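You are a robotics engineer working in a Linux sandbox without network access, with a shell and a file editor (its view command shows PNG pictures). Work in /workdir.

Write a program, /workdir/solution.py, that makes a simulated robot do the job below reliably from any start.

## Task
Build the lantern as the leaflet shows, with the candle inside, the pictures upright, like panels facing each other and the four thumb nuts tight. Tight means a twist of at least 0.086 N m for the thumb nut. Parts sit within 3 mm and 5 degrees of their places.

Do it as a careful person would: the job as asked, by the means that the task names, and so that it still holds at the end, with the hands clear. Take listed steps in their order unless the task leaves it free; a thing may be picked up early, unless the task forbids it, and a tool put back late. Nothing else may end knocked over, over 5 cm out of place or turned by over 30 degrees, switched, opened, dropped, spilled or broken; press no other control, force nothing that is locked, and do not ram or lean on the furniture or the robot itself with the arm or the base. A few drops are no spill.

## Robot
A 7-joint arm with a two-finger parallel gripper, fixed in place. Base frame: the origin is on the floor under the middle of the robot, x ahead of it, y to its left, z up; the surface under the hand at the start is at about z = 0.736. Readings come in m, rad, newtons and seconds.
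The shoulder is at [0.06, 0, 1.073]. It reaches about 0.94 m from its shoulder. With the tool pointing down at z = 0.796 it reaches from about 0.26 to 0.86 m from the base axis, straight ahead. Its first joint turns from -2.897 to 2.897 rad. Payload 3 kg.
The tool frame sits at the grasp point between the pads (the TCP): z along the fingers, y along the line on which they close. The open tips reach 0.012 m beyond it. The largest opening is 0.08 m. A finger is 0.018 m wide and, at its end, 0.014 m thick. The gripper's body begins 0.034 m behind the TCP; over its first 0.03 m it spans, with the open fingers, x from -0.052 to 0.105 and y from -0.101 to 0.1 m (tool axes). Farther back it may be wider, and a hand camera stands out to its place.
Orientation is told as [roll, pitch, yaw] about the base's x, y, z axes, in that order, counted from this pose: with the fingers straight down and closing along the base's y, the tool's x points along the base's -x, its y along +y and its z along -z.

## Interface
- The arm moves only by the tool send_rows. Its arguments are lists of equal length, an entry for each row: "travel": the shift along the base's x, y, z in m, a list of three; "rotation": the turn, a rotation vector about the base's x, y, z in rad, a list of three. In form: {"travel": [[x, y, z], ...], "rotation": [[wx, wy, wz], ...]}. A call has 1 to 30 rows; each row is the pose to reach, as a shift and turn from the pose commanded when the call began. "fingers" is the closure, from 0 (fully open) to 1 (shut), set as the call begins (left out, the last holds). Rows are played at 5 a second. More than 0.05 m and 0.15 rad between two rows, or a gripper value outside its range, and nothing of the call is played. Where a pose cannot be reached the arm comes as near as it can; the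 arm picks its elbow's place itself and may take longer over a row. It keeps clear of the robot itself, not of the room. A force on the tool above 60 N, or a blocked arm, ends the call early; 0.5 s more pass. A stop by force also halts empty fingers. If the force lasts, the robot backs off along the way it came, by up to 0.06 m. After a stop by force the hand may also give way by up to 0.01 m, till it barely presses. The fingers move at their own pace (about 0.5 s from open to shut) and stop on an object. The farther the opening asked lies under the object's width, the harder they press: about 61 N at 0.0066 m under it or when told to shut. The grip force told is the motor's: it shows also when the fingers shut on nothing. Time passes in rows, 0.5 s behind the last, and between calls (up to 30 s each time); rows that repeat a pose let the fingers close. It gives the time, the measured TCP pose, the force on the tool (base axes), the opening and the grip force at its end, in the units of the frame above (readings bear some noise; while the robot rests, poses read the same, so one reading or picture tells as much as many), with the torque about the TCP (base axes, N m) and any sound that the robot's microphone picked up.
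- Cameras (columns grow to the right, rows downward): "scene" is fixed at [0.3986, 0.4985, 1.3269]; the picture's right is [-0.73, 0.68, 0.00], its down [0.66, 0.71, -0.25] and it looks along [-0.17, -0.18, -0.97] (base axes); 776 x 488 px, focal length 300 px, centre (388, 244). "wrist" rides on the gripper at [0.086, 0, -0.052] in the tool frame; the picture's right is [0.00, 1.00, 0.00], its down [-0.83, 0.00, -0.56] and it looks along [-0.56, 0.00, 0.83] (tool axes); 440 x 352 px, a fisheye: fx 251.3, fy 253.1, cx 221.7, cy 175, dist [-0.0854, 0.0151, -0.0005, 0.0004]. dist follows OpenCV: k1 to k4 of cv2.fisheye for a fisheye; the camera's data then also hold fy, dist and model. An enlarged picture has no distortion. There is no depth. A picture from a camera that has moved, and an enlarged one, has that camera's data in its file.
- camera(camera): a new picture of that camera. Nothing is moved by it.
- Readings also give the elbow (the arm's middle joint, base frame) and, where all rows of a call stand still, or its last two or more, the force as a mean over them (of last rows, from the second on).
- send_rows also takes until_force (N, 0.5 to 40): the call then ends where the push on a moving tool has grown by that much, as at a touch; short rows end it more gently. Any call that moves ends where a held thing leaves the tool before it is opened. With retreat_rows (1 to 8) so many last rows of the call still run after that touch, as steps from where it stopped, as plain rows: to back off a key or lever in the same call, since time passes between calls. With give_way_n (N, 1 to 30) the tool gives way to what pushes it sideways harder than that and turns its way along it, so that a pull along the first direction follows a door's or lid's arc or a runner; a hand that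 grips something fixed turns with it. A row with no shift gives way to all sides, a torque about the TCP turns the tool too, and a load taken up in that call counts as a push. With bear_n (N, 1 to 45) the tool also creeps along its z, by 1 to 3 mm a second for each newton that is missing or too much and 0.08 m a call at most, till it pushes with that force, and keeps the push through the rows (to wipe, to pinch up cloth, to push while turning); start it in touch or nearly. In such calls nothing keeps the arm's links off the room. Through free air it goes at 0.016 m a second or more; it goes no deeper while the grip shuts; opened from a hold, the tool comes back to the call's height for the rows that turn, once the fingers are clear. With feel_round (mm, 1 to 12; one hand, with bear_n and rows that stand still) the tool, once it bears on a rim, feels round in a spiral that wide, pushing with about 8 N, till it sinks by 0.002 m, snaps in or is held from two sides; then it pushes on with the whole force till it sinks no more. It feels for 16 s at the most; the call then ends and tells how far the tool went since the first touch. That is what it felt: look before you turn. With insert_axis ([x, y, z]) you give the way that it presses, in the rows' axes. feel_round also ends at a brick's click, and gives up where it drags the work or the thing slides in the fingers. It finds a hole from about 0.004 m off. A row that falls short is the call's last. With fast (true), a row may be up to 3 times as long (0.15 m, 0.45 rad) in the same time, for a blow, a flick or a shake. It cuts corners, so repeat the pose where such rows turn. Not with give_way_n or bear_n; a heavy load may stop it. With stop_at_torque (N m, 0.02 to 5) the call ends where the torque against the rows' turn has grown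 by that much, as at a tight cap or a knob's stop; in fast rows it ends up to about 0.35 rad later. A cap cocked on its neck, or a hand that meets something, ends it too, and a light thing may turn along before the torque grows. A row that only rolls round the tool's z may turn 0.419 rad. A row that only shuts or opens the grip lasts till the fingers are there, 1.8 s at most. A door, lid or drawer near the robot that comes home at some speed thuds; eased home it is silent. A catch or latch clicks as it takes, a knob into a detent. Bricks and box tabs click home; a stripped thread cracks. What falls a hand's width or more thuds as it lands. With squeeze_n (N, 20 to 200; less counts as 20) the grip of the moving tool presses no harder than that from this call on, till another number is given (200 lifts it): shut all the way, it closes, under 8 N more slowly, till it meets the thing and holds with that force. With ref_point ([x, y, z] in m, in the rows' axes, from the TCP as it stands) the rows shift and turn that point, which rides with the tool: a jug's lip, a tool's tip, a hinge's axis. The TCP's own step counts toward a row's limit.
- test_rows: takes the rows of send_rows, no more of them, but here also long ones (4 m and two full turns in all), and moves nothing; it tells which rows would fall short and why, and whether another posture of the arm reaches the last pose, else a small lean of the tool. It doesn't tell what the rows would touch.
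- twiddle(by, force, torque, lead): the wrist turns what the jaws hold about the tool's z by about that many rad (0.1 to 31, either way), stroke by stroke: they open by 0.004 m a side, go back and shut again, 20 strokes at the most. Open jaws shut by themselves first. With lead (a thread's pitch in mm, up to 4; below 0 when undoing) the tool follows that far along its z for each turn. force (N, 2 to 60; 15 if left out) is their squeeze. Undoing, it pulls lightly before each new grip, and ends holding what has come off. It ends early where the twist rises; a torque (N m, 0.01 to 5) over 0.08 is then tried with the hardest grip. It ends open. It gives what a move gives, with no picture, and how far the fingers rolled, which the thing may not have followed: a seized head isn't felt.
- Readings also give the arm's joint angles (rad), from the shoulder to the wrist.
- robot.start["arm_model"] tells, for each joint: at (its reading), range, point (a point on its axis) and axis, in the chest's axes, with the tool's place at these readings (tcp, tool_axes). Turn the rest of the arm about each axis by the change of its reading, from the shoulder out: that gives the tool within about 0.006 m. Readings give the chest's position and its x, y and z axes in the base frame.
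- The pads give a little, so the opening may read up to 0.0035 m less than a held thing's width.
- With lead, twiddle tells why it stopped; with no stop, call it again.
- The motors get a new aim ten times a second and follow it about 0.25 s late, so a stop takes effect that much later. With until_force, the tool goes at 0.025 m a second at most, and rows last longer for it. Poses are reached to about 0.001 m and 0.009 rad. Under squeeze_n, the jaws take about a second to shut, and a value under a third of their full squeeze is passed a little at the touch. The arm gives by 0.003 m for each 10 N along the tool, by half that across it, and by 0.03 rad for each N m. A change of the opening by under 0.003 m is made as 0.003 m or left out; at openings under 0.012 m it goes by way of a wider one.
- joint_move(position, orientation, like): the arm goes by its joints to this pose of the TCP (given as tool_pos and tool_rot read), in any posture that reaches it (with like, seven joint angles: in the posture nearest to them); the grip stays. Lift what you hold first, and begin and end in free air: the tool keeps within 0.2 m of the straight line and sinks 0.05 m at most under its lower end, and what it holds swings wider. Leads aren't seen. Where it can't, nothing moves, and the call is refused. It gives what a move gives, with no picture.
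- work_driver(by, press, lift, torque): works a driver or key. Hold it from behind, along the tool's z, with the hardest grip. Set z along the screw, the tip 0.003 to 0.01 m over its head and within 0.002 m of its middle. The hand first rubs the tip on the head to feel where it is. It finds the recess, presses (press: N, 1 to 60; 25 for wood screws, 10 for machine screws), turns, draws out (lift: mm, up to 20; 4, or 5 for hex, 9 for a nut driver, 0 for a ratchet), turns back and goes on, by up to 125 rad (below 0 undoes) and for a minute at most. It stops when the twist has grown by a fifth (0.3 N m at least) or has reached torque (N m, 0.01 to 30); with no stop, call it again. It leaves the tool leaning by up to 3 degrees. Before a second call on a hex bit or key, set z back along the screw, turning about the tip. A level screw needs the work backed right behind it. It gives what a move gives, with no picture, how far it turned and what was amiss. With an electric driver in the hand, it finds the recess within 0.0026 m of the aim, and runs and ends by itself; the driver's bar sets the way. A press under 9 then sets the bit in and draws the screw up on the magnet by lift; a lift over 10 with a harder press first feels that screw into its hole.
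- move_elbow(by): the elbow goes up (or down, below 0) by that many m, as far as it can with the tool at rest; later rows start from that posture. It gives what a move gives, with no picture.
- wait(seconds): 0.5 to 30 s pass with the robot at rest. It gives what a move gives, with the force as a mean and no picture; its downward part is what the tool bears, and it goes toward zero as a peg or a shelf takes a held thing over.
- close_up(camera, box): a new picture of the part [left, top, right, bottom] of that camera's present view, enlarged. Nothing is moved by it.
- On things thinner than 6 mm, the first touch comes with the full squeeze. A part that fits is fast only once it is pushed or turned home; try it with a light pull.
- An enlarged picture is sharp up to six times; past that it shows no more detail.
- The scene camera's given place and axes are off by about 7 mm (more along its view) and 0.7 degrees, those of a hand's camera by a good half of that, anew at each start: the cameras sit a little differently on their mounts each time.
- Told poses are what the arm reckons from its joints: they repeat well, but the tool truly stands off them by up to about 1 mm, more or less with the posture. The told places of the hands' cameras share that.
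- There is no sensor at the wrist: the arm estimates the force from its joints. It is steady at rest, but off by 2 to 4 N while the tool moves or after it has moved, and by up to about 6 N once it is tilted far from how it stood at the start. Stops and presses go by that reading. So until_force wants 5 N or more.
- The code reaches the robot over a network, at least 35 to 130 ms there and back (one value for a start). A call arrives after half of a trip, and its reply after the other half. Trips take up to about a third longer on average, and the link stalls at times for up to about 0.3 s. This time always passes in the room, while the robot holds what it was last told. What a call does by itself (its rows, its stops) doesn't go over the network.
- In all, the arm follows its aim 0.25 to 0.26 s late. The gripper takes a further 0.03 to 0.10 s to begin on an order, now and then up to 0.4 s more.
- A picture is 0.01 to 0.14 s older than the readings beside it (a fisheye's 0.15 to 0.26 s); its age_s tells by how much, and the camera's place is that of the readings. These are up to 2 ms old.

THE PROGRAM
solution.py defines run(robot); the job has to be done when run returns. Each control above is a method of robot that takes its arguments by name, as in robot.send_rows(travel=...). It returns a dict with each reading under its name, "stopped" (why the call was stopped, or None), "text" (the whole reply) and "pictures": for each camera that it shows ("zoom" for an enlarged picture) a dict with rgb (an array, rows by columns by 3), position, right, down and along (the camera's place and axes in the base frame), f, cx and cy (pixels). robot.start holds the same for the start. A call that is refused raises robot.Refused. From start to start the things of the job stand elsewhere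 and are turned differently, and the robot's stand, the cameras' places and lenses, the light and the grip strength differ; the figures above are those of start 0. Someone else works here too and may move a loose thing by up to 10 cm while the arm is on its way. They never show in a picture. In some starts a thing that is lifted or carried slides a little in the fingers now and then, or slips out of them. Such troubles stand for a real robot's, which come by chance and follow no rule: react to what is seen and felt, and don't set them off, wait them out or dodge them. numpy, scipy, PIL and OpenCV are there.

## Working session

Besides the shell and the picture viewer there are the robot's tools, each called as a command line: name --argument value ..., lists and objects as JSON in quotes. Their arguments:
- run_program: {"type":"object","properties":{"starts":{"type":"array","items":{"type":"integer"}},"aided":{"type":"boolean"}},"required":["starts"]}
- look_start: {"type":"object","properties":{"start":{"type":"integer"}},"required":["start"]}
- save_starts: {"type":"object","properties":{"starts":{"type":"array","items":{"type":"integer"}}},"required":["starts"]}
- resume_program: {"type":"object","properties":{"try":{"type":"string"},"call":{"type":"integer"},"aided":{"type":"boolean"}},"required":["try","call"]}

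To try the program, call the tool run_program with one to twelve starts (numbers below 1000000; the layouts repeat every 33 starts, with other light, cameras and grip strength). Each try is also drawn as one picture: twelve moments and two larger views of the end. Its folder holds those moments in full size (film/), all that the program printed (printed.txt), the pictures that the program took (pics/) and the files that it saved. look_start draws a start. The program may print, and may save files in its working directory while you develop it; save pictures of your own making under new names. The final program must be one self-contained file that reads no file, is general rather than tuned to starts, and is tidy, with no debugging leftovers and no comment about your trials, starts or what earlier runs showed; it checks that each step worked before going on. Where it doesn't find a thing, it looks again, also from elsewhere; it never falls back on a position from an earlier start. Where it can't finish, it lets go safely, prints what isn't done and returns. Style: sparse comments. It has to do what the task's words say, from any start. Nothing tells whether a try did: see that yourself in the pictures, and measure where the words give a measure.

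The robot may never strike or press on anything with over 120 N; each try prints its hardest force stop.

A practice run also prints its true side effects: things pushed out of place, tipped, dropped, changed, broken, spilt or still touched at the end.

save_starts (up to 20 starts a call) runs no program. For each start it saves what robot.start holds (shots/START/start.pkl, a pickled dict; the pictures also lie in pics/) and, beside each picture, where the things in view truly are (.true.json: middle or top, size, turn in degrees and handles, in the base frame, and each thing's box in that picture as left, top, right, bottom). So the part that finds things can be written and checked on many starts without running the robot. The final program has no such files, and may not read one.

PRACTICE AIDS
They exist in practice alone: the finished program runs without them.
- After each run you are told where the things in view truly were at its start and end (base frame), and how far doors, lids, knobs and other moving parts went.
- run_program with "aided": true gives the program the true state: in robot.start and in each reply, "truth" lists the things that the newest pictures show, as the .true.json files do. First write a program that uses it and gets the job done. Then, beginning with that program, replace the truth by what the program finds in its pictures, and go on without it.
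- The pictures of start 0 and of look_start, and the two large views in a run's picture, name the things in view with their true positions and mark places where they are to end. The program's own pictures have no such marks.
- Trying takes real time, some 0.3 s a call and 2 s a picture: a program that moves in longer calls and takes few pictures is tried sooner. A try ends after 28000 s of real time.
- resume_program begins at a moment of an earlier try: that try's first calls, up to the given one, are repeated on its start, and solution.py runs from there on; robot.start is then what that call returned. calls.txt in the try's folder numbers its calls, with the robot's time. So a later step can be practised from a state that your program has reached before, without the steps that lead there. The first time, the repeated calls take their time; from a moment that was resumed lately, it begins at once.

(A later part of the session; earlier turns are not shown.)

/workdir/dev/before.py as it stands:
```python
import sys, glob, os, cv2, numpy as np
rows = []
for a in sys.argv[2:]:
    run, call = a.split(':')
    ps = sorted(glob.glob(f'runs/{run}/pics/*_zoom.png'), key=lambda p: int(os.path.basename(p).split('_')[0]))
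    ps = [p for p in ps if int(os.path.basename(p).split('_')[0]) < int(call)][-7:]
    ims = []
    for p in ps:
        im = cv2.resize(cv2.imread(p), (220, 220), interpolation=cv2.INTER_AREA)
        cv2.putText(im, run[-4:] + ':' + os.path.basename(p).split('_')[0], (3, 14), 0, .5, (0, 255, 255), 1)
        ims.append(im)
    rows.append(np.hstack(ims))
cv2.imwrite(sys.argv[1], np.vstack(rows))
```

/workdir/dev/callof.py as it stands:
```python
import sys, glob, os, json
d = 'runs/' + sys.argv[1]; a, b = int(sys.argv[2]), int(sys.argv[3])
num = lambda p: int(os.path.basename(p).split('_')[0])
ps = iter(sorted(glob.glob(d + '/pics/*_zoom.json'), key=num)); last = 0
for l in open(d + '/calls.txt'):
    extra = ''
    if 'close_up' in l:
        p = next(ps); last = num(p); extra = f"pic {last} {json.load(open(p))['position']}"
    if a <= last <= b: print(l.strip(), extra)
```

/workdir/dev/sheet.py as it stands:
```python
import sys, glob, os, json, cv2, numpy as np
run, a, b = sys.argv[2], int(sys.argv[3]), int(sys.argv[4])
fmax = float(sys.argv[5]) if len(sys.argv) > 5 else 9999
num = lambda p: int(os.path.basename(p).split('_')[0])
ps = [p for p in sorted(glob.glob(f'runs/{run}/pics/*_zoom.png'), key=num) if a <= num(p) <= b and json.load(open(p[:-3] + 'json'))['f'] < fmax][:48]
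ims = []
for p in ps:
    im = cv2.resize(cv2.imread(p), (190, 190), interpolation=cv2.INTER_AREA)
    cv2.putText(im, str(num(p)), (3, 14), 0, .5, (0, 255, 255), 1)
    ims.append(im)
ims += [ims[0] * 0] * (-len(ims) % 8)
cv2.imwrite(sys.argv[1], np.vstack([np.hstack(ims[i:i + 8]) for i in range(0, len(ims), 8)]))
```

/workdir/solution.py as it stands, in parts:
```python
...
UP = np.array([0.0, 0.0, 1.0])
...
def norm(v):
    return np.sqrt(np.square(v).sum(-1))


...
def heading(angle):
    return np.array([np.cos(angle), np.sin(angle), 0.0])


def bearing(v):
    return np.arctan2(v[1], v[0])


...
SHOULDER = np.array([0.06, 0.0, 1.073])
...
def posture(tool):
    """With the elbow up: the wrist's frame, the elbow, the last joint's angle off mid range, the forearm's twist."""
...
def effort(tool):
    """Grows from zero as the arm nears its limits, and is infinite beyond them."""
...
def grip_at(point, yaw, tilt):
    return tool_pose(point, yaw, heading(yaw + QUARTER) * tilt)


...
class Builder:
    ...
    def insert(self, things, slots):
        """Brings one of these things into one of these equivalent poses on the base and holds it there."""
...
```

View /tmp/inside.png

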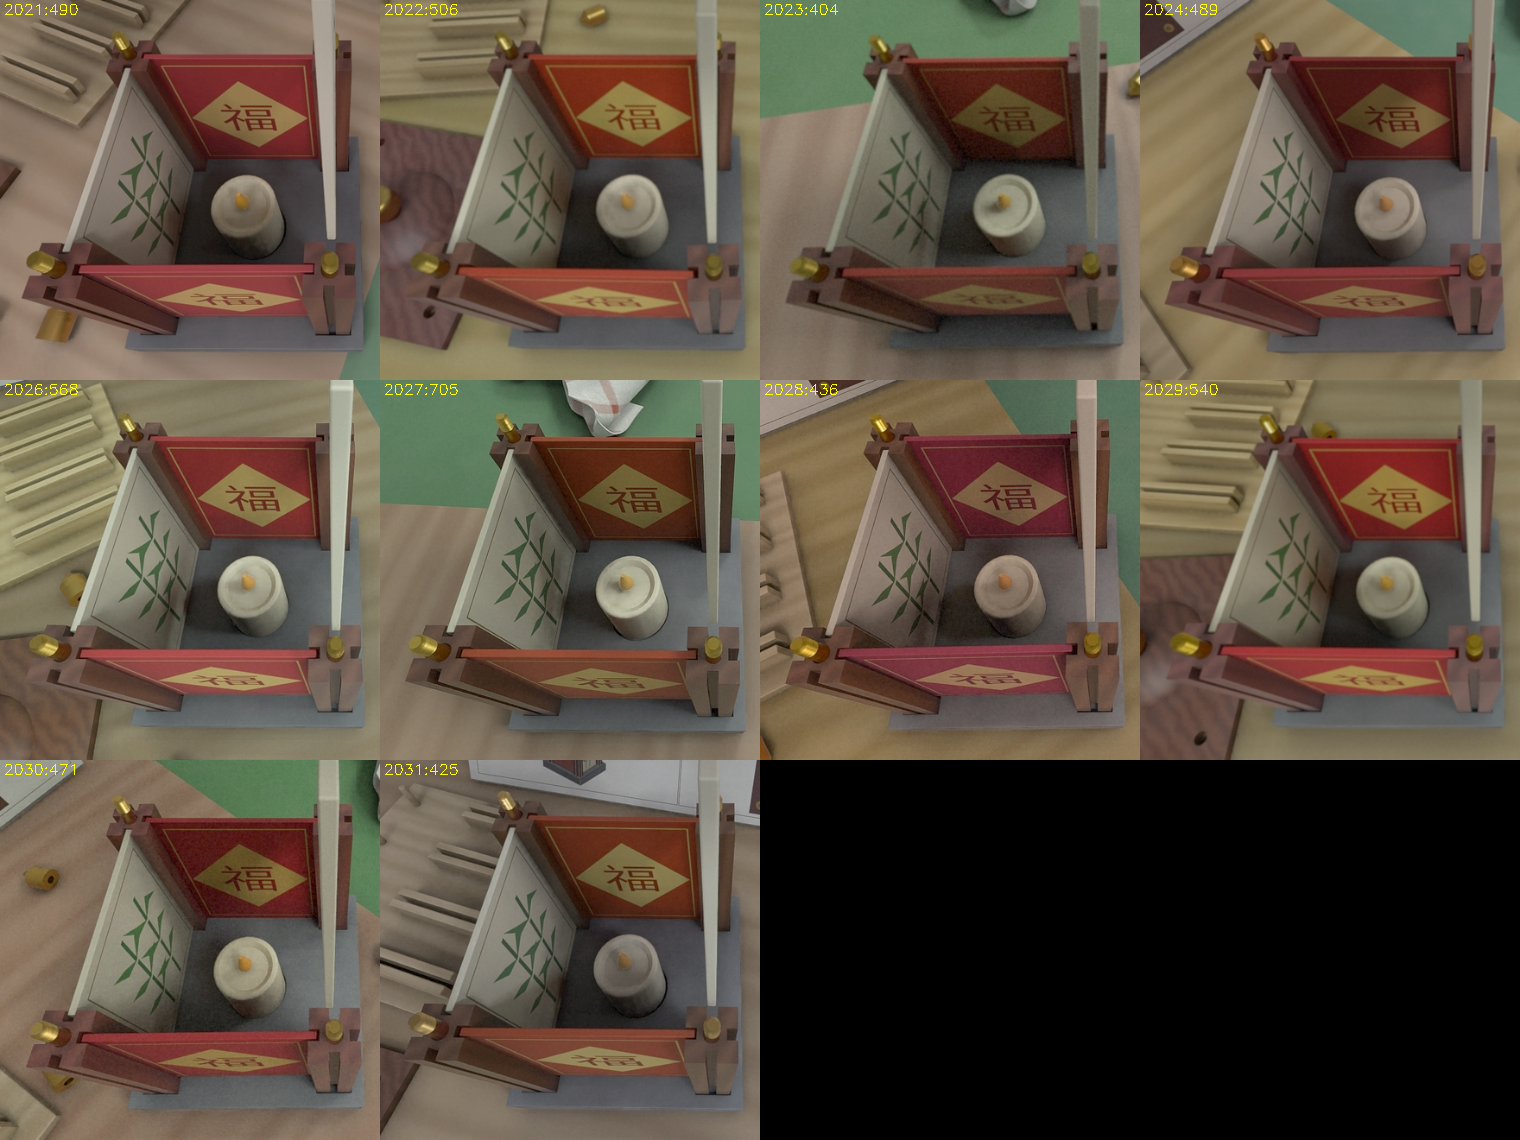

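```bash
cd /workdir && cat src/40_room.py src/55_site.py; sed -n 1,200p dev/t11.py
```

```text
# ---------------------------------------------------------------- obstacles

CLUTTER_HEIGHT, LEAFLET_HEIGHT = 0.06, 0.275
MARGINS = np.array([0.002, 0.004, 0.008, 0.014, 0.022, 0.034])


def top_view(chart, views, z, known):
    """The median colour of each cell where no known thing hides it."""
    points, stack = chart.points(z), []
    for view in views:
        picture = view.smooth.copy()
        finger = FINGER.corners + [0, view.opening / 2, 0]
        solids = [view.tool.out(finger), view.tool.out(finger * [1, -1, 1])]
        for corners in solids + [pose.out(corners) for shape, pose in known for corners, _ in shape.solids]:
            outline = cv2.convexHull(np.int32(np.clip(view.project(corners), -2000, 2000)))
            cv2.fillConvexPoly(picture, outline, [np.nan] * 3)
            cv2.polylines(picture, [outline], True, [np.nan] * 3, 9)
        stack.append(cv2.remap(picture, np.float32(chart.layer(view.project(points))), None, cv2.INTER_NEAREST,
                               borderValue=[np.nan] * 3))
    stack = np.sort(stack, 0)
    return np.take_along_axis(stack, np.isfinite(stack).sum(0)[None] // 2, 0)[0]


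def large_parts(mask, area):
    _, label, stats, _ = cv2.connectedComponentsWithStats(np.uint8(mask), connectivity=4)
    return (stats[label, cv2.CC_STAT_AREA] * CELL ** 2 > area) & (label > 0)


def morph(mask, operation, radius):
    return cv2.morphologyEx(np.uint8(mask), operation, disc(radius)) > 0


def table_edge(chart, contrast, kit):
    """Each cell's distance from the table's edge, which is the longest line between the robot and the kit."""
    points, best = chart.points(0), (0, None, None)
    marks, bins = points[contrast.ravel()], np.arange(0.1, 0.9, CELL)
    for inward in circle(1, 0, 1440):
        votes = np.convolve(np.histogram(marks @ inward, bins)[0], [1 / 3] * 3, "same")
        votes = (votes - ndimage.median_filter(votes, 21)) * (bins[1:] < (kit @ inward).min() + 0.015)
        best = max(best, (votes.max() * CELL, inward, bins[1:][votes.argmax()]), key=lambda line: line[0])
    length, inward, offset = best
    if length < 0.35:
        raise Trouble("the table's edge was not found")
    return chart.layer(points @ inward - offset)


def table_and_clutter(chart, views, z, known):
    """Each cell's distance from the table's edge, and a mask of the things that are not part of the kit."""
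    colour = np.log(top_view(chart, views, z, known) + 8)
    tone = np.dstack([colour[..., 0] - colour[..., 1], colour[..., 2] - colour[..., 1], colour.mean(2) / 3])
    slope = norm(np.dstack(np.gradient(cv2.GaussianBlur(tone, (3, 3), 0.7), axis=(0, 1))))
    under = morph(sum(chart.patch(pose.out(shape.corners)) for shape, pose in known), cv2.MORPH_DILATE, 0.012)
    plain = large_parts(morph((slope < 0.022) | under, cv2.MORPH_OPEN, 0.004), 0.006)
    inland = table_edge(chart, slope > 0.022, np.array([pose.out(shape.middle) for shape, pose in known]))
    return inland, morph(morph((inland > 0.02) & ~plain, cv2.MORPH_OPEN, 0.008), cv2.MORPH_CLOSE, 0.014)


def leaflet_heights(chart, points, rack):
    """The leaflet is the sloping plane through most of the points behind the rack."""
    local = rack.into(points)
    points, best = points[(local[:, 2] > 0.01) & (norm(local[:, :2]) > 0.1) & (local[:, 1] > 0)], []
    for a, b, c in points[np.random.default_rng(0).integers(max(len(points), 1), size=(300 * (len(points) > 0), 3))]:
        normal = unit(np.cross(b - a, c - a))
        if 0.1 < abs(normal[2]) < 0.8:
            best = max(best, points[np.abs((points - a) @ normal) < 0.002], key=len)
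    if len(best) < 40:
        raise Trouble("the leaflet was not found")
    slope = np.linalg.lstsq(best * [1, 1, 0] + UP, best[:, 2] - rack.p[2], rcond=None)[0]
    return np.float32(chart.layer(np.clip(chart.points(1) @ slope + 0.004, 0, LEAFLET_HEIGHT)))


def box_points(low, high, spacing):
    points = grid(*[np.linspace(a, b, int((b - a) / spacing) + 2) for a, b in zip(low, high)])
    return points[np.any(np.isclose(points, low) | np.isclose(points, high), 1)]


FINGER_POINTS = np.vstack([box_points([-0.009, 0, -0.004], [0.009, 0.014, 0.012], 0.005),
                           box_points([-0.0105, 0.004, -0.014], [0.0105, 0.021, -0.004], 0.006),
                           box_points([-0.0105, 0.008, -0.034], [0.0105, 0.027, -0.014], 0.007)])
HAND_POINTS = np.vstack([box_points([-0.021, -0.102, -0.055], [0.021, 0.102, -0.034], 0.008),
                         box_points([-0.032, -0.104, -0.125], [0.032, 0.104, -0.055], 0.009),
                         box_points([0.071, -0.014, -0.093], [0.106, 0.014, -0.055], 0.008),
                         box_points([0.032, -0.006, -0.093], [0.071, 0.006, -0.06], 0.008),
                         box_points([-0.052, -0.017, -0.088], [-0.032, 0.017, -0.053], 0.008),
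                         *[circle(0.045, z, 36) for z in np.arange(-0.115, -0.18, -0.008)]])
WRIST_POINTS = np.vstack([box_points([-0.03, -0.09, -0.17], [0.03, 0.09, -0.125], 0.014),
                          *[circle(0.06, z, 28) for z in np.arange(-0.18, -0.29, -0.0125)]])
FOREARM_POINTS = np.vstack(
    [circle(0.062 if y < 0.08 else 0.052, y, 28)[:, [0, 2, 1]] for y in np.linspace(-0.06, 0.148, 17)]
    + [circle(0.06, x, 28)[:, ::-1] for x in np.arange(-0.05, -0.33, -0.013)]
    + [circle(0.048, x, 28)[:, ::-1] + [0, 0.1 + 0.3 * x, 0] for x in np.arange(-0.03, -0.24, -0.013)])
FIRST_HAND_POINT = len(FOREARM_POINTS) + len(WRIST_POINTS)
FIRST_FINGER_POINT = FIRST_HAND_POINT + len(HAND_POINTS)


def robot_points(tool, opening):
    finger = FINGER_POINTS + [0, opening / 2, 0]
    hand = np.vstack([WRIST_POINTS, HAND_POINTS, finger, finger * [1, -1, 1]])
    return np.vstack([posture(tool)[0].out(FOREARM_POINTS), tool.out(hand)])


class Room:
    """A height map of the table with all that stands on it, grown by each of the margins."""

    def __init__(self, chart, z, fixed, things):
        self.chart, self.z, self.heights = chart, z, fixed.copy()
        for corners in [pose.out(corners) for shape, pose in things for corners, _ in shape.solids]:
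            self.heights = np.maximum(self.heights, chart.patch(corners) * np.float32(corners[:, 2].max() - z))
        tops = np.where(self.heights > 0, self.heights, np.float32(-1))
        self.layers = np.array([cv2.dilate(tops, disc(m)) + np.float32(z + 0.7 * m) for m in MARGINS])

    @property
    def gaps(self):
        return cv2.distanceTransform(np.uint8(self.heights == 0), cv2.DIST_L2, 5) * CELL

    def bars_arm(self, points):
        """The arm's points lie far apart, so they get a margin that lets no rod pass between them."""
        return np.any(self.chart.read(self.layers[2], points[:FIRST_HAND_POINT]) > points[:FIRST_HAND_POINT, 2])

    def clearance(self, tool, opening, load=np.zeros((0, 3))):
        points = np.vstack([robot_points(tool, opening), tool.out(load)])
        if self.bars_arm(points):
            return 0
        low = points[points[:, 2] < self.z + LEAFLET_HEIGHT + 0.02]
        clear = np.all(np.maximum(self.chart.read(self.layers, low), self.z - 0.001) < low[:, 2], 1)
        return min(MARGINS[clear].max(initial=0), points[:FIRST_FINGER_POINT, 2].min() - self.z)

    def brushing(self, tool, opening):
        """The share of the fingers that may touch something; all of them if the rest of the robot would."""
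        points = robot_points(tool, opening)
        inside = np.maximum(self.chart.read(self.layers[0], points), self.z) > points[:, 2]
        return 1 if self.bars_arm(points) or inside[:FIRST_FINGER_POINT].any() else inside[FIRST_FINGER_POINT:].mean()


# ---------------------------------------------------------------- where to build

EASY_REACH, TRAIL = (0.38, 0.75), 0.2
RIM = BASE.points[BASE.points[:, 2] == 0][::2]


def ways_to(scene, thing):
    """Maps with a bit for each good grip of a thing, set where the base's plate and its top leave that grip free."""
    chart, room = scene.chart, scene.room(*[other for other in scene.things if other is not scene.rack])
    grips = any_grips(thing) if thing.stray else top_grips(thing.shape, 0.2)
    options = [(thing.pose @ grip, span(thing.shape, grip) + SLACK, cost) for grip, cost in grips]
    costs = np.array([cost + strain(room, tool, opening) for tool, opening, cost in options])
    good = np.flatnonzero(costs <= min(max(AWKWARD, costs.min() + 0.5), 9))
    free = np.ones((max(1, len(good)), 2, chart.size, chart.size), bool)
    for layers, i in zip(free, good):
        points = robot_points(*options[i][:2])
        for layer, height in zip(layers, (PLATE, scene.base.shape.corners[:, 2].max())):
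            layer[tuple(chart.cells(points[points[:, 2] < scene.z + height + 0.007]).T[::-1])] = False
            layer &= morph(layer, cv2.MORPH_ERODE, 0.012)
    return np.packbits(free, 0).swapaxes(0, 1)


def choose_site(scene, may_park):
    """The best pose for the base, with its rods in easy reach and no part cut off, or None if it is there.

    Parking it out of easy reach for a while can free a part that lies behind it."""
    base, chart, steps = scene.base, scene.chart, np.arange(-32, 33) * 0.01
    moves = grid(steps, steps, np.arange(-8, 9) * 0.1)

    def placed(points):
        turned = (points[:, 0] + 1j * points[:, 1]) * np.exp(1j * (base.pose.yaw + moves[:, 2:]))
        return base.pose.p[:2] + moves[:, None, :2] + np.dstack([turned.real, turned.imag])

    bother = {thing: np.clip(least_strain(scene.room(thing), thing.shape, thing.pose, any_grips(thing)) - AWKWARD, 0, 8)
              for thing in scene.beside_base() if thing.stray}
    gaps = scene.room(base, *[thing for thing in bother if bother[thing] < 0.3 and base.shape is BASE]).gaps
    moves = moves[(chart.read(np.minimum(gaps, scene.inland), base.pose.p[:2] + moves[:, :2]) > 0.06) | ~moves.any(1)]
    gap, inland = chart.read(np.array([gaps, scene.inland]), placed(RIM)).min(2)
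    shift, reach = norm(moves[:, :2]) + 0.1 * np.abs(moves[:, 2]), norm(placed(RODS) - SHOULDER[:2])
    stretch = (np.abs(reach - np.clip(reach, *EASY_REACH)).max(1) / 0.027) ** 6
    if may_park and max(bother.values(), default=0) > 4:
        stretch = np.where((shift > 0) & (reach.min(1) < 0.79), np.minimum(stretch, 4), stretch)
    cramped = 0.015 / np.clip(gap, 1e-4, 0.05) + 0.008 / np.clip(inland + 0.005, 1e-4, 0.06)
    cost = stretch + shift + (shift > 0) * (0.6 + cramped)
    best = np.argsort(cost)[:10000]
    moves, cost = moves[best], cost[best]
    rim, rods = placed(RIM), placed(RODS)
    for thing in scene.beside_base():
        low, high = ways_to(scene, thing)
        by_base = by_lantern = np.bitwise_and.reduce(chart.read(high, rim), 2).any(0)
        if all(post.host is not base for post in scene.posts):
            by_base = np.bitwise_and.reduce(np.dstack([chart.read(low, rim), chart.read(high, rods)]), 2).any(0)
        cost += ~by_lantern * 0.25 + ~by_base * bother[thing] if thing in bother else ~by_lantern * 8
    x, y, spin = moves[cost.argmin()]
    return upright(base.pose.p + [x, y, 0], base.pose.yaw + spin) if x or y or spin else None


def dragged(pose, handle, step):
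    """The base swings in behind the point that it is pulled by."""
    hitch = pose.out(handle)
    return pose.turned(np.cross(unit(hitch - pose.p), step) / TRAIL, hitch).shifted(step)


def pulls_toward(scene, site, handles):
    """Handles and steps that slide the base nearer to its site, the best first; a push on a rod would jam it."""
    start, gaps = scene.base.pose, np.minimum(scene.room(scene.base).gaps, scene.inland + 0.01)

    def miss(*poses):
        crowding = np.maximum(0, 0.01 - scene.chart.read(gaps, np.array([pose.out(RIM) for pose in poses])))
        return norm(poses[-1].out(RODS) - site.out(RODS)).mean() + 200 * np.square(crowding).sum()

    pulls = [(miss(*[dragged(start, handle, step * k / 3) for k in (1, 2, 3)]), handle, step)
             for handle in handles for length in (0.012, 0.025, 0.04, 0.06) for step in circle(length, 0)
             if step @ start.R @ handle > -0.025 * length]
    worthwhile = miss(start, start, start) - 0.003
    return [pull[1:] for pull in sorted(pulls, key=lambda pull: pull[0]) if pull[0] < worthwhile]


"""dry run of the planner on saved scenes. N:k = perturbed start; DROP=n: n random drops of the last nut"""
from off import *
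import re
def builder(sc,out):
    class A:
        aim=tool_pose(sc.middle+UP*.35,bearing(sc.middle)); opening=.03
        def glide(s,*g,**k):
            s.top=max(p.p[2] for p in g); s.short=max(norm(within_reach(p).p-p.p) for p in g); s.aim=g[-1]
            if s.short>.003: out.append('SHORT%.0f'%(s.short*1e3))
        def open_to(s,w): s.opening=w
        def raise_elbow(s):pass
        square_elbow=raise_elbow
    a=A(); b=Builder(a,sc); h=b.hand
    def clr(t,tool): return sc.room(t).clearance(tool,WIDTH[t.shape]+.012)*1e3
    def take(t,g):
        a.opening=WIDTH[t.shape]+SLACK; h.travel((t.pose@g).raised(.04)); a.aim=t.pose@g; a.opening=WIDTH[t.shape]
        out.append('%s(%.0f°,%.0f'%(t.name[:3] if t.shape is not NUT or t.standing else 'n%d'%sc.nuts.index(t),np.degrees(np.pi-a.aim.tilt),clr(t,a.aim))); h.held,h.grip,t.host=t,g.inv(),None
    def sd(grip,goal):
        t=h.held; h.travel((goal@h.grip.inv()).raised(.02)); tool=goal@h.grip.inv()
        out.append('>%.0f°,%.0f h%.0f d%.0f %s)'%(np.degrees(np.pi-tool.tilt),clr(t,tool),(a.top-tool.p[2])*1e3,norm(goal.p-t.pose.p)*1e3,'up' if goal.tilt<.5 else 'LIE'))
        sc.move(t,goal); h.held=None; a.aim=tool.raised(.04)
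    def install(things,slots):
        if b.occupant(things,slots[0],.002): return
        s=sc.base.pose.inv()@h.take_one([t for t in things if t.host is not sc.base],[sc.base.pose@q for q in slots],GATES[things[0].shape][0]+.016); t=h.held; tool=sc.base.pose@s@h.grip.inv(); h.travel(tool.raised(GATES[t.shape][0]+.014))
        out.append('>%.0f°,%.0f)'%(np.degrees(np.pi-tool.tilt),clr(t,tool)))
        if t.shape is NUT:
            w=[strain(sc.room(t),tool_pose(tool.p,middle_yaw(tool.p)+y),.028,.004) for y in np.linspace(-HALF_ROLL,HALF_ROLL,9)]
            if max(w)>3: out.append('SWEEP%s'%np.round(w,1))
        t.pose,t.host=sc.base.pose@s,sc.base; h.held=None; a.aim=tool.raised(.04)
    rng=np.random.default_rng(1); pb=b.pull_base
    def mb(**k):
        g=sc.chart.read(sc.room(sc.base).gaps,sc.base.pose.out(RIM)).min()
        if g<=0: out.append('TOUCH')
        sc.move(sc.base,sc.base.pose.turned(UP*rng.normal(0,.02),a.aim.p))
    def pull(site):
        r=pb(site)
        if not r: out.append('Site%.0f'%(1e3*norm(site.out(RODS)-sc.base.pose.out(RODS)).max()))
        return r
    b.pull_base=pull
    def drag(step): a.aim=a.aim.shifted(step).raised(.04); h.held=None; return step
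    h.drag=drag
    b.free_hand=sc.look_again=lambda:0
    h.take=take; h.set_down=sd; h.sense_grip=lambda:0; b.measure_base=mb; b.install=install; b.tighten=lambda n:0
    b.screw_on=lambda rod: install(sc.nuts,[upright(rod+UP*(ROOF_TOP+THREAD),y) for y in TURNS])
    return b
def attempt(b,act,args,out,first=False):
    b.hand.dead_ends=0
    for b.hand.doubts in range(6):
        try:
            if b.hand.doubts or first: b.recover()
            act(*args); return True
        except Trouble as e: out.append('TROUBLE%d %s;'%(b.hand.doubts,str(e)[9:22]))
    out.append('STUCK')
def brief(out):
    if not os.environ.get('FULL'): return 'moves %d'%sum('(' in o for o in out)+' early '+''.join(o[:2] for o in out[:out.index('|') if '|' in out else 99] if '(' in o)+' tight %d '%sum(bool(re.search(r'°,[02]\b',o)) for o in out)+' '.join(o for o in out if o[0] in 'ST')
    return re.sub(r'(pos|pan|roo|nut)\([026]°,(2|4|8|14|22|34)>[06]°,(8|14|22|34)\) ?','',' '.join(out).replace(' >','>'))
def dry(sc,name):
    out=[]; b=builder(sc,out); im=None; olds=[sc.base.pose.out(SQUARE*.07)]
    for nm,act,args in b.steps():
        last=[n for n in sc.nuts if not n.host]
        if os.environ.get('POST'): last=[p for p in sc.posts if p.host is sc.rack]
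        if len(last)==1 and os.environ.get('DROP'): return drops(sc,b,last[0],act,args,out,name)
        if not attempt(b,act,args,out): break
        if nm=='base': im=plot(sc,olds)
        if act==b.make_room: out.append('|')
    return brief(out),im if im is not None else plot(sc)
def drops(sc,b,n,act,args,out,name):
    rng=np.random.default_rng([int(name),int(os.environ.get('SEED',0))]); keep=[(t,t.pose,t.host) for t in sc.things]; room=sc.room(n); im=plot(sc); res=''; o=n.middle
    solid=Room(sc.chart,sc.z,sc.fixed*(sc.fixed!=np.float32(CLUTTER_HEIGHT)),sc.shapes(n)).heights; gaps=room.gaps
    while len(res)<int(os.environ['DROP']):
        for t,p,h in keep: t.pose,t.host=p,h
        sc.site=None
        u=np.clip(rng.uniform(-.6,1.4),0,1); c=o+u*(sc.base.pose.p-o)+rng.normal(0,.06,3); loc=sc.base.pose.into(c); roof=np.abs(loc[:2]).max()<.064; c[2]=sc.z+ROOF_TOP*roof
        p=upright(c,rng.uniform(0,7))@on_its_side(NUT); k=p.out(NUT.corners)
        if n.shape is POST:
            c[2]=sc.z; p=upright(c,rng.uniform(0,7))@on_its_side(POST); h=sc.chart.read(room.heights,p.out(POST.points))
            if h.max()>.026 or (h>h.max()-.002).mean()<.55 or sc.chart.read(sc.inland,c)<0.01: continue
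            n.pose=p.raised(h.max()); n.host=None; p=handier_end(room,n)
        elif sc.chart.read(solid,k).max()>(ROOF_TOP+.004)*roof or sc.chart.read(sc.inland,c)<0 or (not roof and sc.chart.read(gaps,c)<.002) or norm((c-SHOULDER)[:2])>.87: continue
        n.pose=p; del out[:]; ok=attempt(b,act,args,out,True); r='X' if not ok else 'L' if any('lan' in x for x in out) else 'd' if any('TROU' in x for x in out) else '.'; res+=r
        if r!='.' and os.environ.get('FULL'): print('  ',r,c.round(3),brief(out))
        q=sc.chart.cells(c); cv2.circle(im,(int(q[0]-40),int(sc.chart.size-1-q[1]-40)),4,{'X':(0,0,255),'L':(0,165,255),'d':(255,0,255),'.':(255,255,255)}[r],-1)
    return res,im
def scene(s):
    n,_,k=str(s).partition(':'); sc=ck(f'/workdir/scenes/{n}.pkl')
    if k:
        rng=np.random.default_rng([int(n),int(k)]); t=([sc.candle]*3+sc.nuts+[sc.base,sc.roof])[rng.integers(9)]; gaps=sc.room(t).gaps
        for _ in range(300):
            p=t.pose.turned(UP*rng.uniform(-1,1)).shifted(rng.uniform(.04,.1)*heading(rng.uniform(0,7))); c=p.out(np.vstack([t.shape.points,t.shape.corners]))
            if sc.chart.read(np.minimum(gaps,sc.inland),c).min()>.012 and norm((p.p-SHOULDER)[:2])<.865: t.pose=p; break
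    return sc
def job(s):
    t=time.time(); o,im=dry(scene(s),s); print(s,round(time.time()-t),o,flush=True); return im
if __name__=='__main__':
    import multiprocessing as mp
    cv2.setNumThreads(0); names=sys.argv[1:] or S
    mont(mp.Pool(2).map(job,names,1),4,'/workdir/v/a.png',.9,names)
```

```bash
cd /workdir && cat > /tmp/r.py <<'E'
import sys; sys.path.insert(0,'/workdir')
from solution import *
z=0.750
for d in (0.84,0.86,0.88,0.903,0.92,0.94):
    b=bearing(np.array([0.743,0.514,0])); p=SHOULDER*[1,1,0]+d*heading(b)+UP*(z+0.039)
    out=[]
    for tilt in np.arange(0.3,1.21,0.1):
        best=min((norm(posture(t)[0].p-SHOULDER), effort(t)) for t in (grip_at(p,b,tilt),grip_at(p,b,-tilt)))
        out.append(f"{tilt:.1f}:{best[0]:.3f}{'*' if best[1]<9 else ' '}")
    print(d,' '.join(out))
E
timeout 100 python3 /tmp/r.py; rm -rf __pycache__
```

```text
0.84 0.3:0.704* 0.4:0.690* 0.5:0.679* 0.6:0.671* 0.7:0.665* 0.8:0.662* 0.9:0.662* 1.0:0.720  1.1:0.704  1.2:0.691 
0.86 0.3:0.724  0.4:0.710* 0.5:0.699* 0.6:0.690* 0.7:0.684* 0.8:0.681* 0.9:0.681* 1.0:0.740  1.1:0.724  1.2:0.710 
0.88 0.3:0.743  0.4:0.730  0.5:0.718  0.6:0.709* 0.7:0.703* 0.8:0.700* 0.9:0.700* 1.0:0.703* 1.1:0.744  1.2:0.730 
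0.903 0.3:0.766  0.4:0.752  0.5:0.741  0.6:0.732  0.7:0.726  0.8:0.722  0.9:0.722  1.0:0.724  1.1:0.730  1.2:0.738 
0.92 0.3:0.783  0.4:0.769  0.5:0.757  0.6:0.748  0.7:0.742  0.8:0.739  0.9:0.738  1.0:0.740  1.1:0.746  1.2:0.754 
0.94 0.3:0.803  0.4:0.789  0.5:0.777  0.6:0.768  0.7:0.762  0.8:0.758  0.9:0.757  1.0:0.759  1.1:0.764  1.2:0.772 
```

```bash
cd /workdir && python3 dev/before.py /tmp/b1.png 060_start2025:80 060_start2027:75 060_start2029:108 060_start2029:574 060_start2029:921 060_start2031:64 060_start2031:350; python3 dev/before.py /tmp/b2.png 058_start2010:674 058_start2010:1002 058_start2012:114 058_start2015:374 058_start2018:391; python3 dev/sheet.py /tmp/s1.png 060_start2030 44 260 900; python3 dev/callof.py 060_start2025 48 80 | cut -c1-70
```

```text
39 67.2 s close_up pic 48 [0.5578, 0.3969, 1.1659]
40 68.9 s send_rows 
41 70.6 s send_rows 
42 70.8 s close_up pic 52 [0.5578, 0.3969, 1.166]
43 101.8 s send_rows 
44 105.7 s send_rows 
45 107.7 s joint_move 
46 107.8 s close_up pic 58 [0.493, 0.3016, 1.1253]
47 120.7 s send_rows 
48 120.9 s close_up pic 61 [0.4928, 0.3023, 0.8408]
49 122.6 s send_rows 
50 122.8 s close_up pic 63 [0.492, 0.3035, 0.8323]
51 125.3 s send_rows 
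52 125.5 s close_up pic 65 [0.492, 0.304, 0.8004]
53 127.5 s send_rows 
54 127.7 s close_up pic 68 [0.492, 0.3039, 0.8004]
55 129.7 s send_rows 
56 129.9 s close_up pic 70 [0.492, 0.3039, 0.8301]
57 136.9 s send_rows 
58 137.1 s close_up pic 73 [0.6375, 0.3199, 0.9416]
59 138.7 s send_rows 
60 140.2 s send_rows 
61 143.1 s send_rows 
62 149.7 s send_rows 
63 151.2 s send_rows 
64 151.3 s close_up pic 80 [0.3408, 0.3103, 1.1798]
```

View /tmp/b1.png

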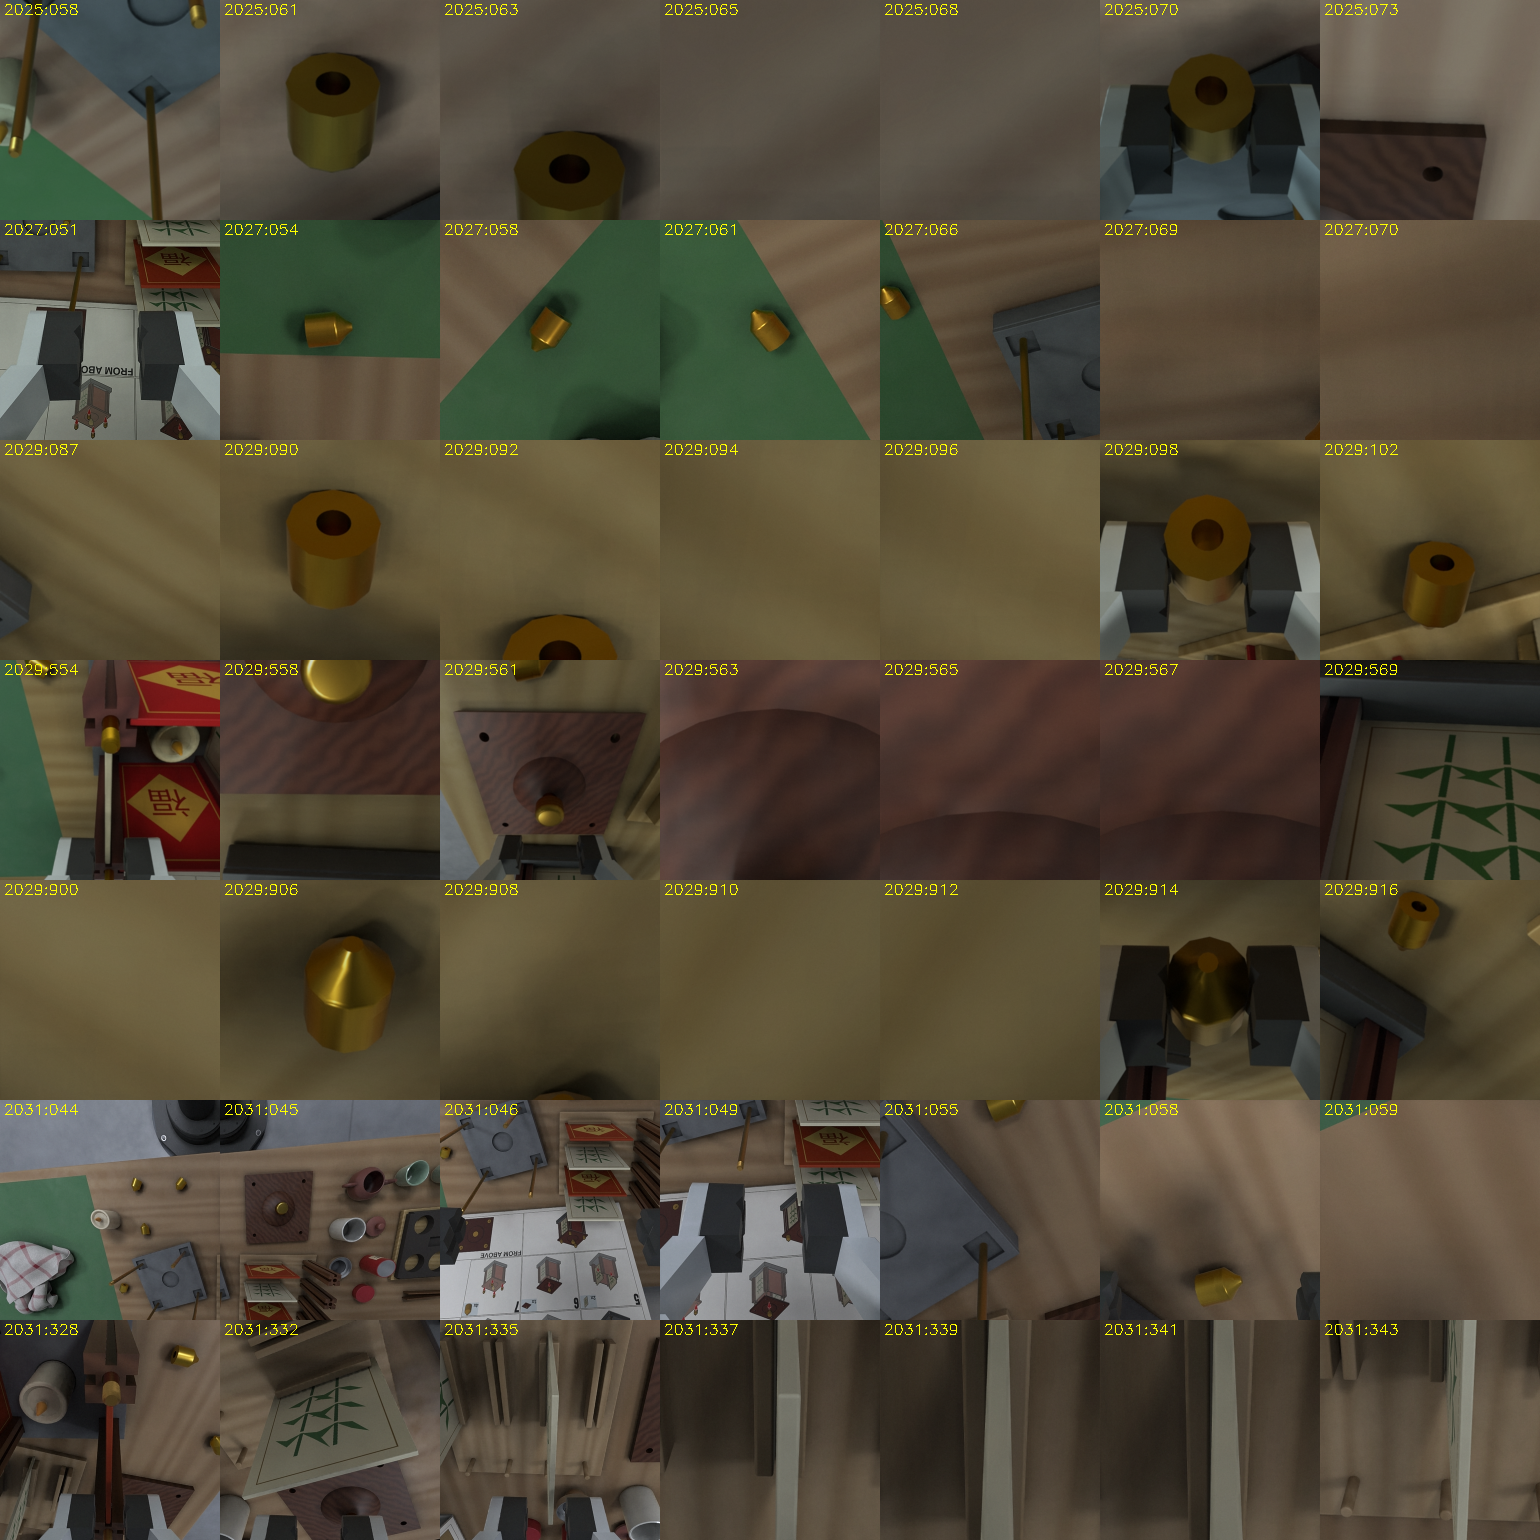

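View /tmp/b2.png

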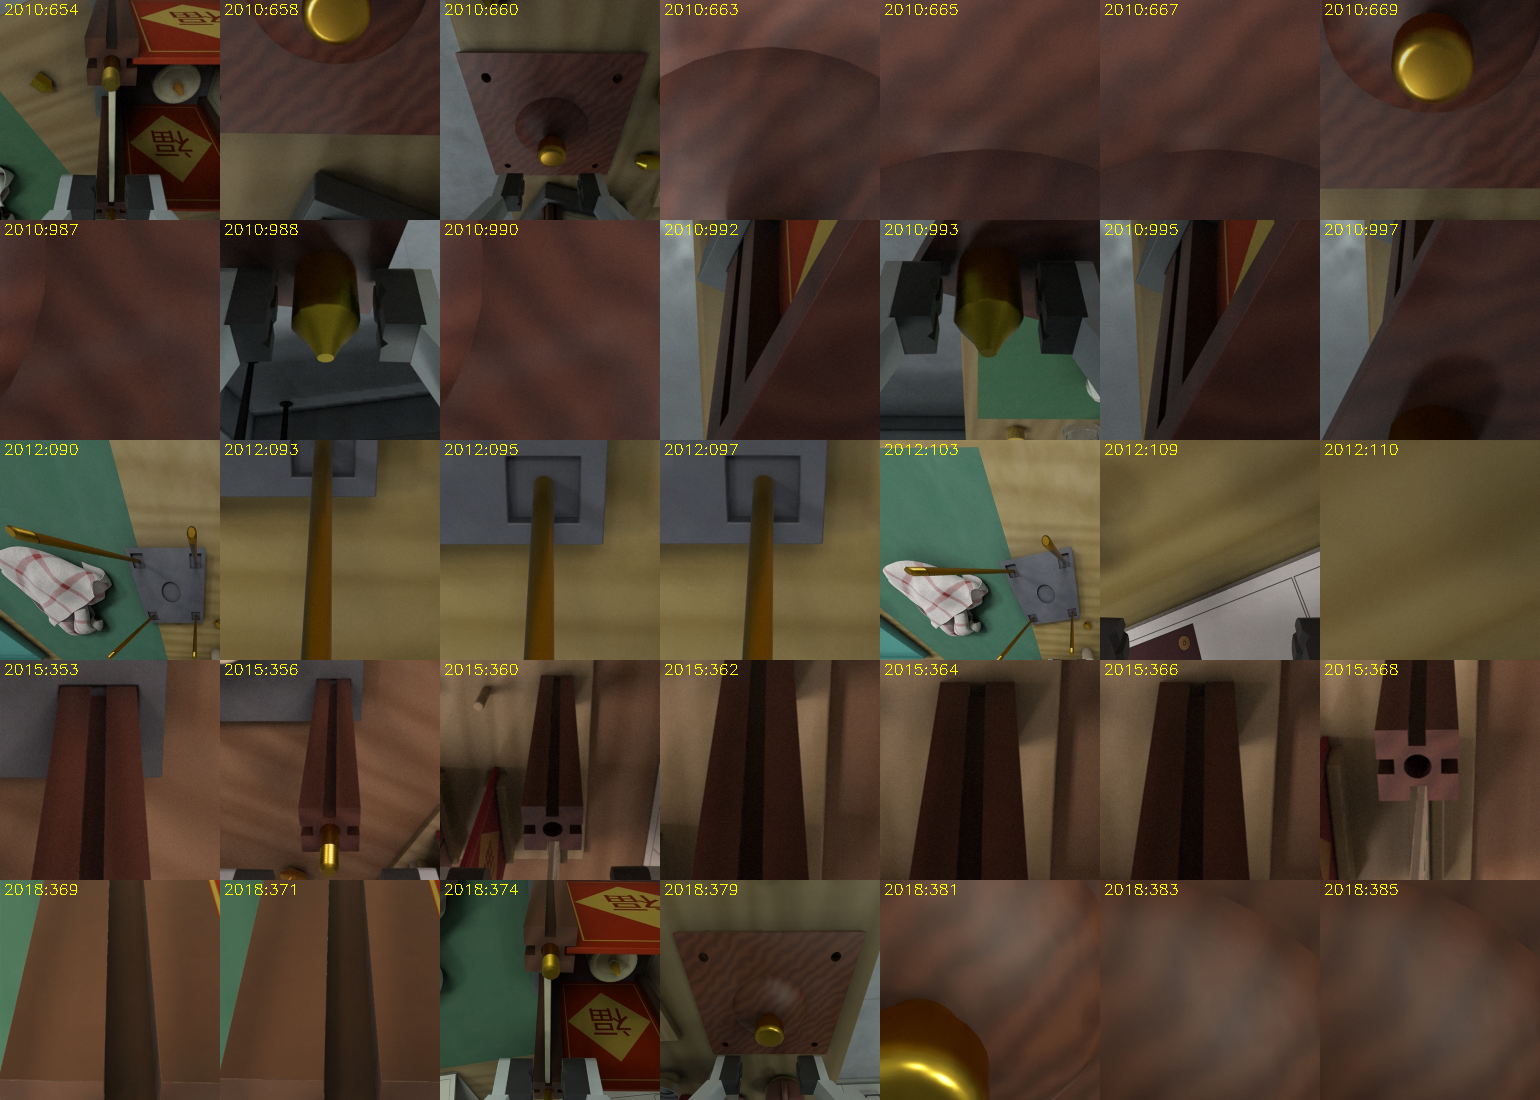

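View /tmp/s1.png

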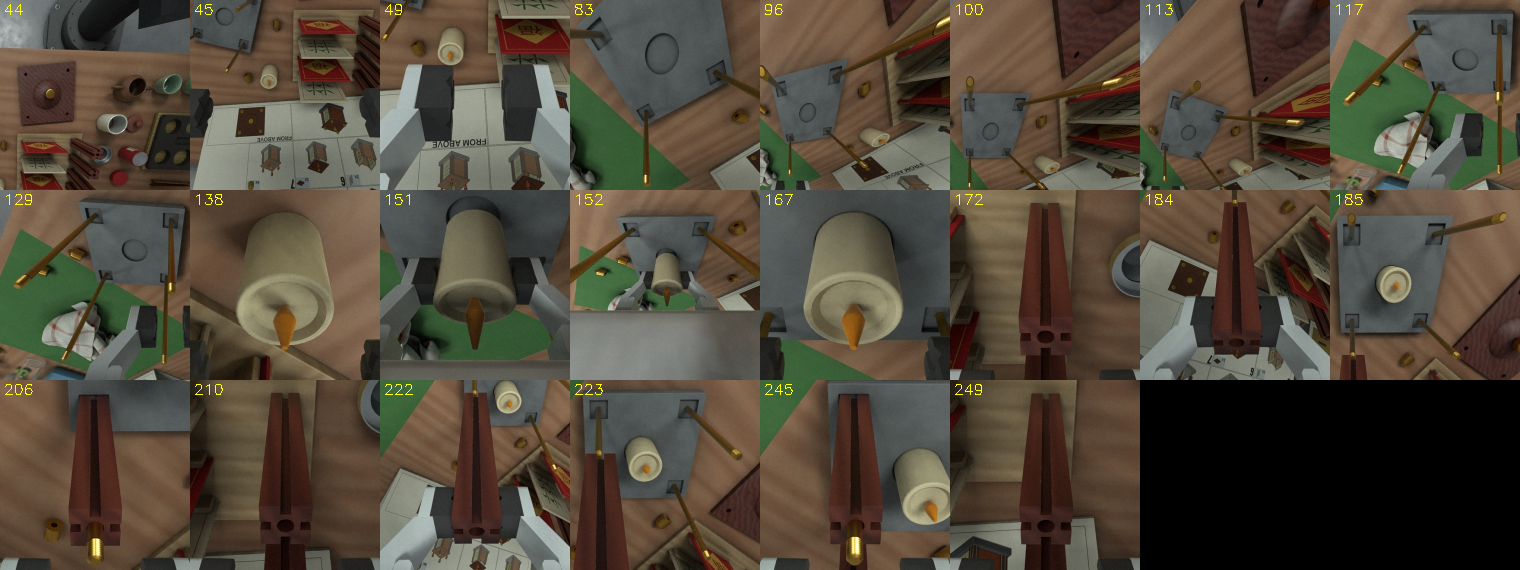

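```bash
cd /workdir && python3 dev/sheet.py /tmp/s1.png 060_start2030 330 900 800; python3 - <<'E'
import cv2, glob, numpy as np
fs=sorted(glob.glob('/workdir/runs/060_start2030/film/*.png')); print([f.split('/')[-1] for f in fs], cv2.imread(fs[0]).shape)
E
python3 dev/sheet.py /tmp/s2.png 060_start2025 100 252 900
```

```text
['00_0s.png', '01_51s.png', '02_128s.png', '03_208s.png', '04_301s.png', '05_414s.png', '06_573s.png', '07_785s.png', '08_1095s.png', '09_1373s.png', '10_1652s.png', '11_1962s.png'] (400, 640, 3)
```

View /workdir/runs/060_start2030/film.png

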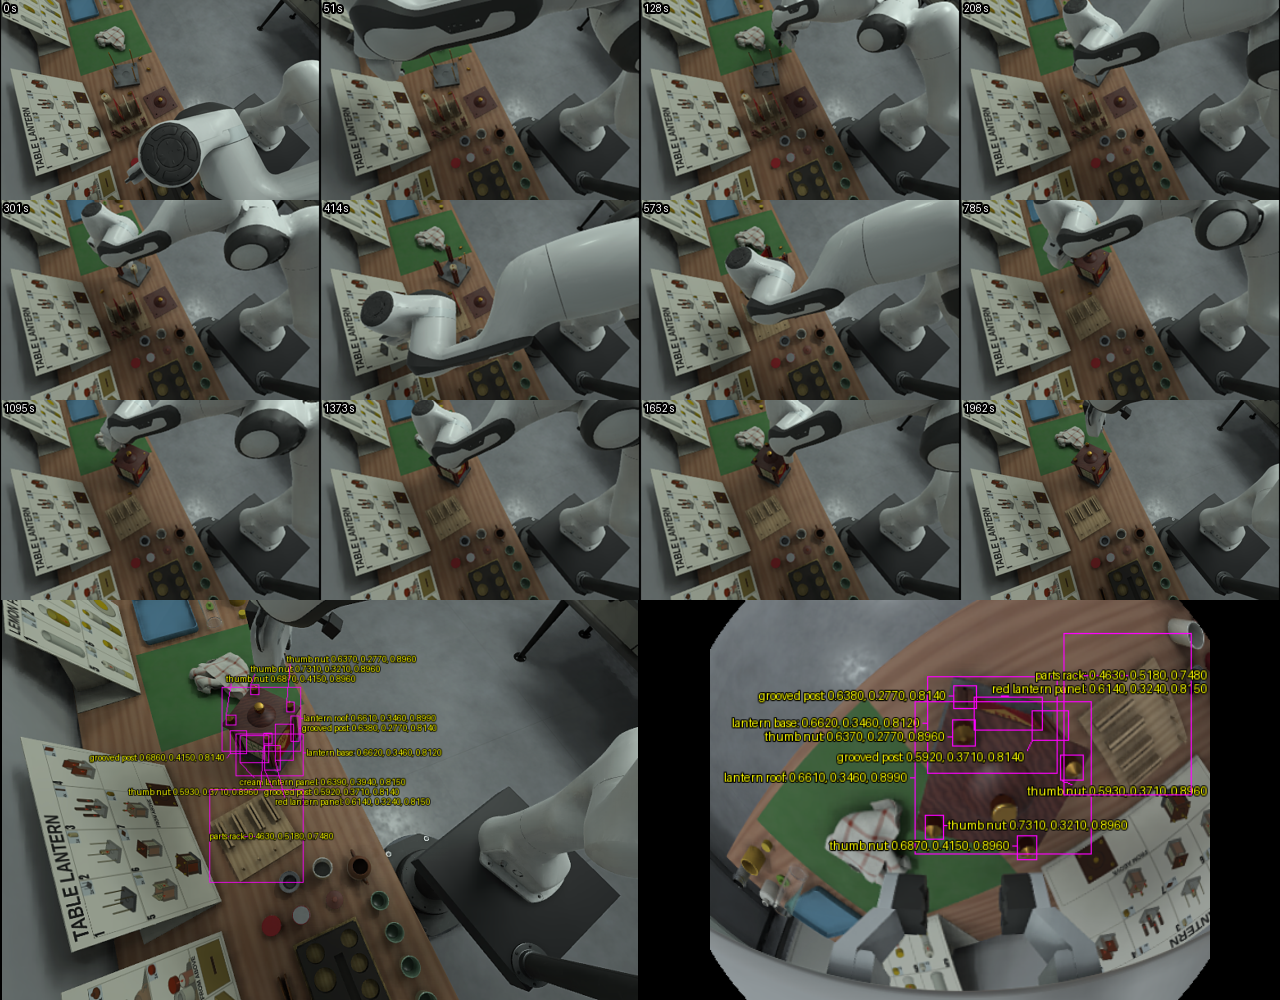

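View /tmp/s2.png

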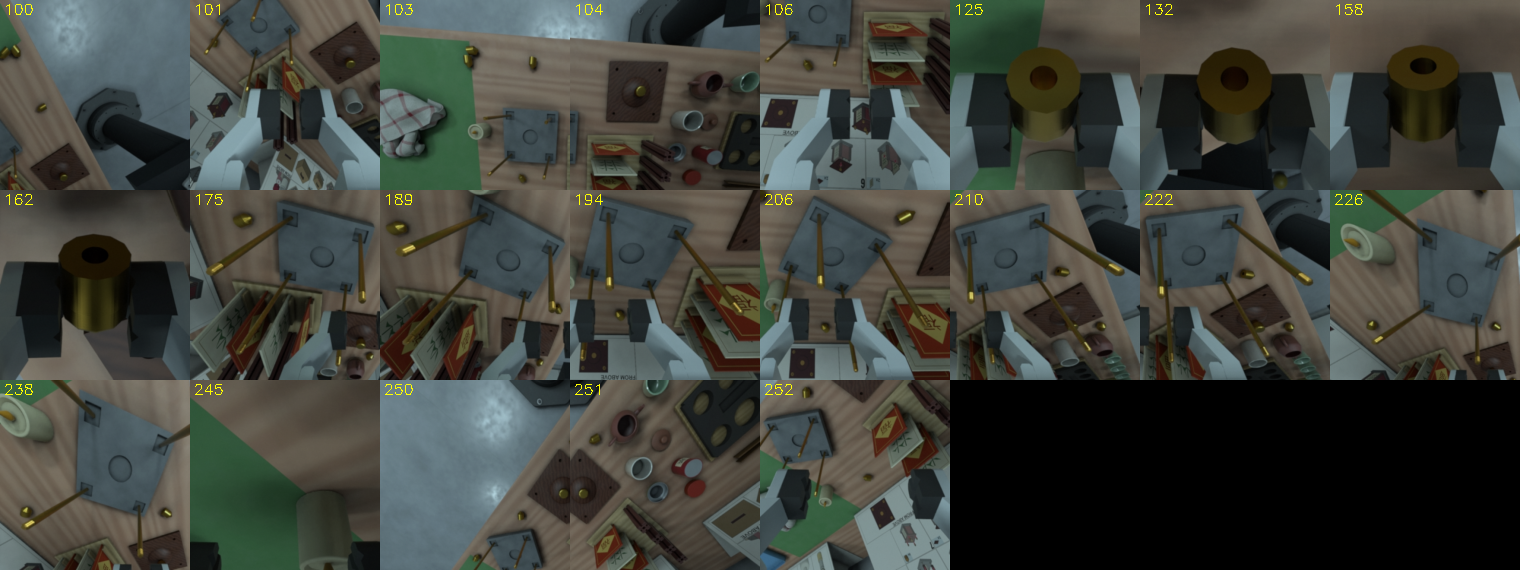

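```bash
cd /workdir && cmp solution.py runs/060_start2031/solution.py && cmp solution.py runs/057_start2000/solution.py && echo "same file in all 32 tries"; head -22 solution.py; grep -n -E "\bopen\(|pickle|truth|imwrite|imread|np\.load|np\.save|/workdir" solution.py; grep -n "print(" solution.py
```

```text
same file in all 32 tries
"""Builds the lantern: finds the parts with the hand camera, fits them by sight and touch, and tightens the nuts."""
import contextlib
import copy
import itertools
from functools import cache, cached_property

import cv2
import numpy as np
from scipy import ndimage
from scipy.optimize import least_squares
from scipy.spatial import ConvexHull
from scipy.spatial.transform import Rotation

UP = np.array([0.0, 0.0, 1.0])
QUARTER = np.pi / 2


class Trouble(Exception):
    """A step did not work out."""


class Lost(Trouble):
1990:                print(f"Not done: {', '.join(dict.fromkeys([name] + [step[0] for step in steps]))} ({trouble}).")
1993:        print("The lantern is built and its four nuts are tight.")
2006:    print(f"Not done: the whole lantern ({reason}).")
```

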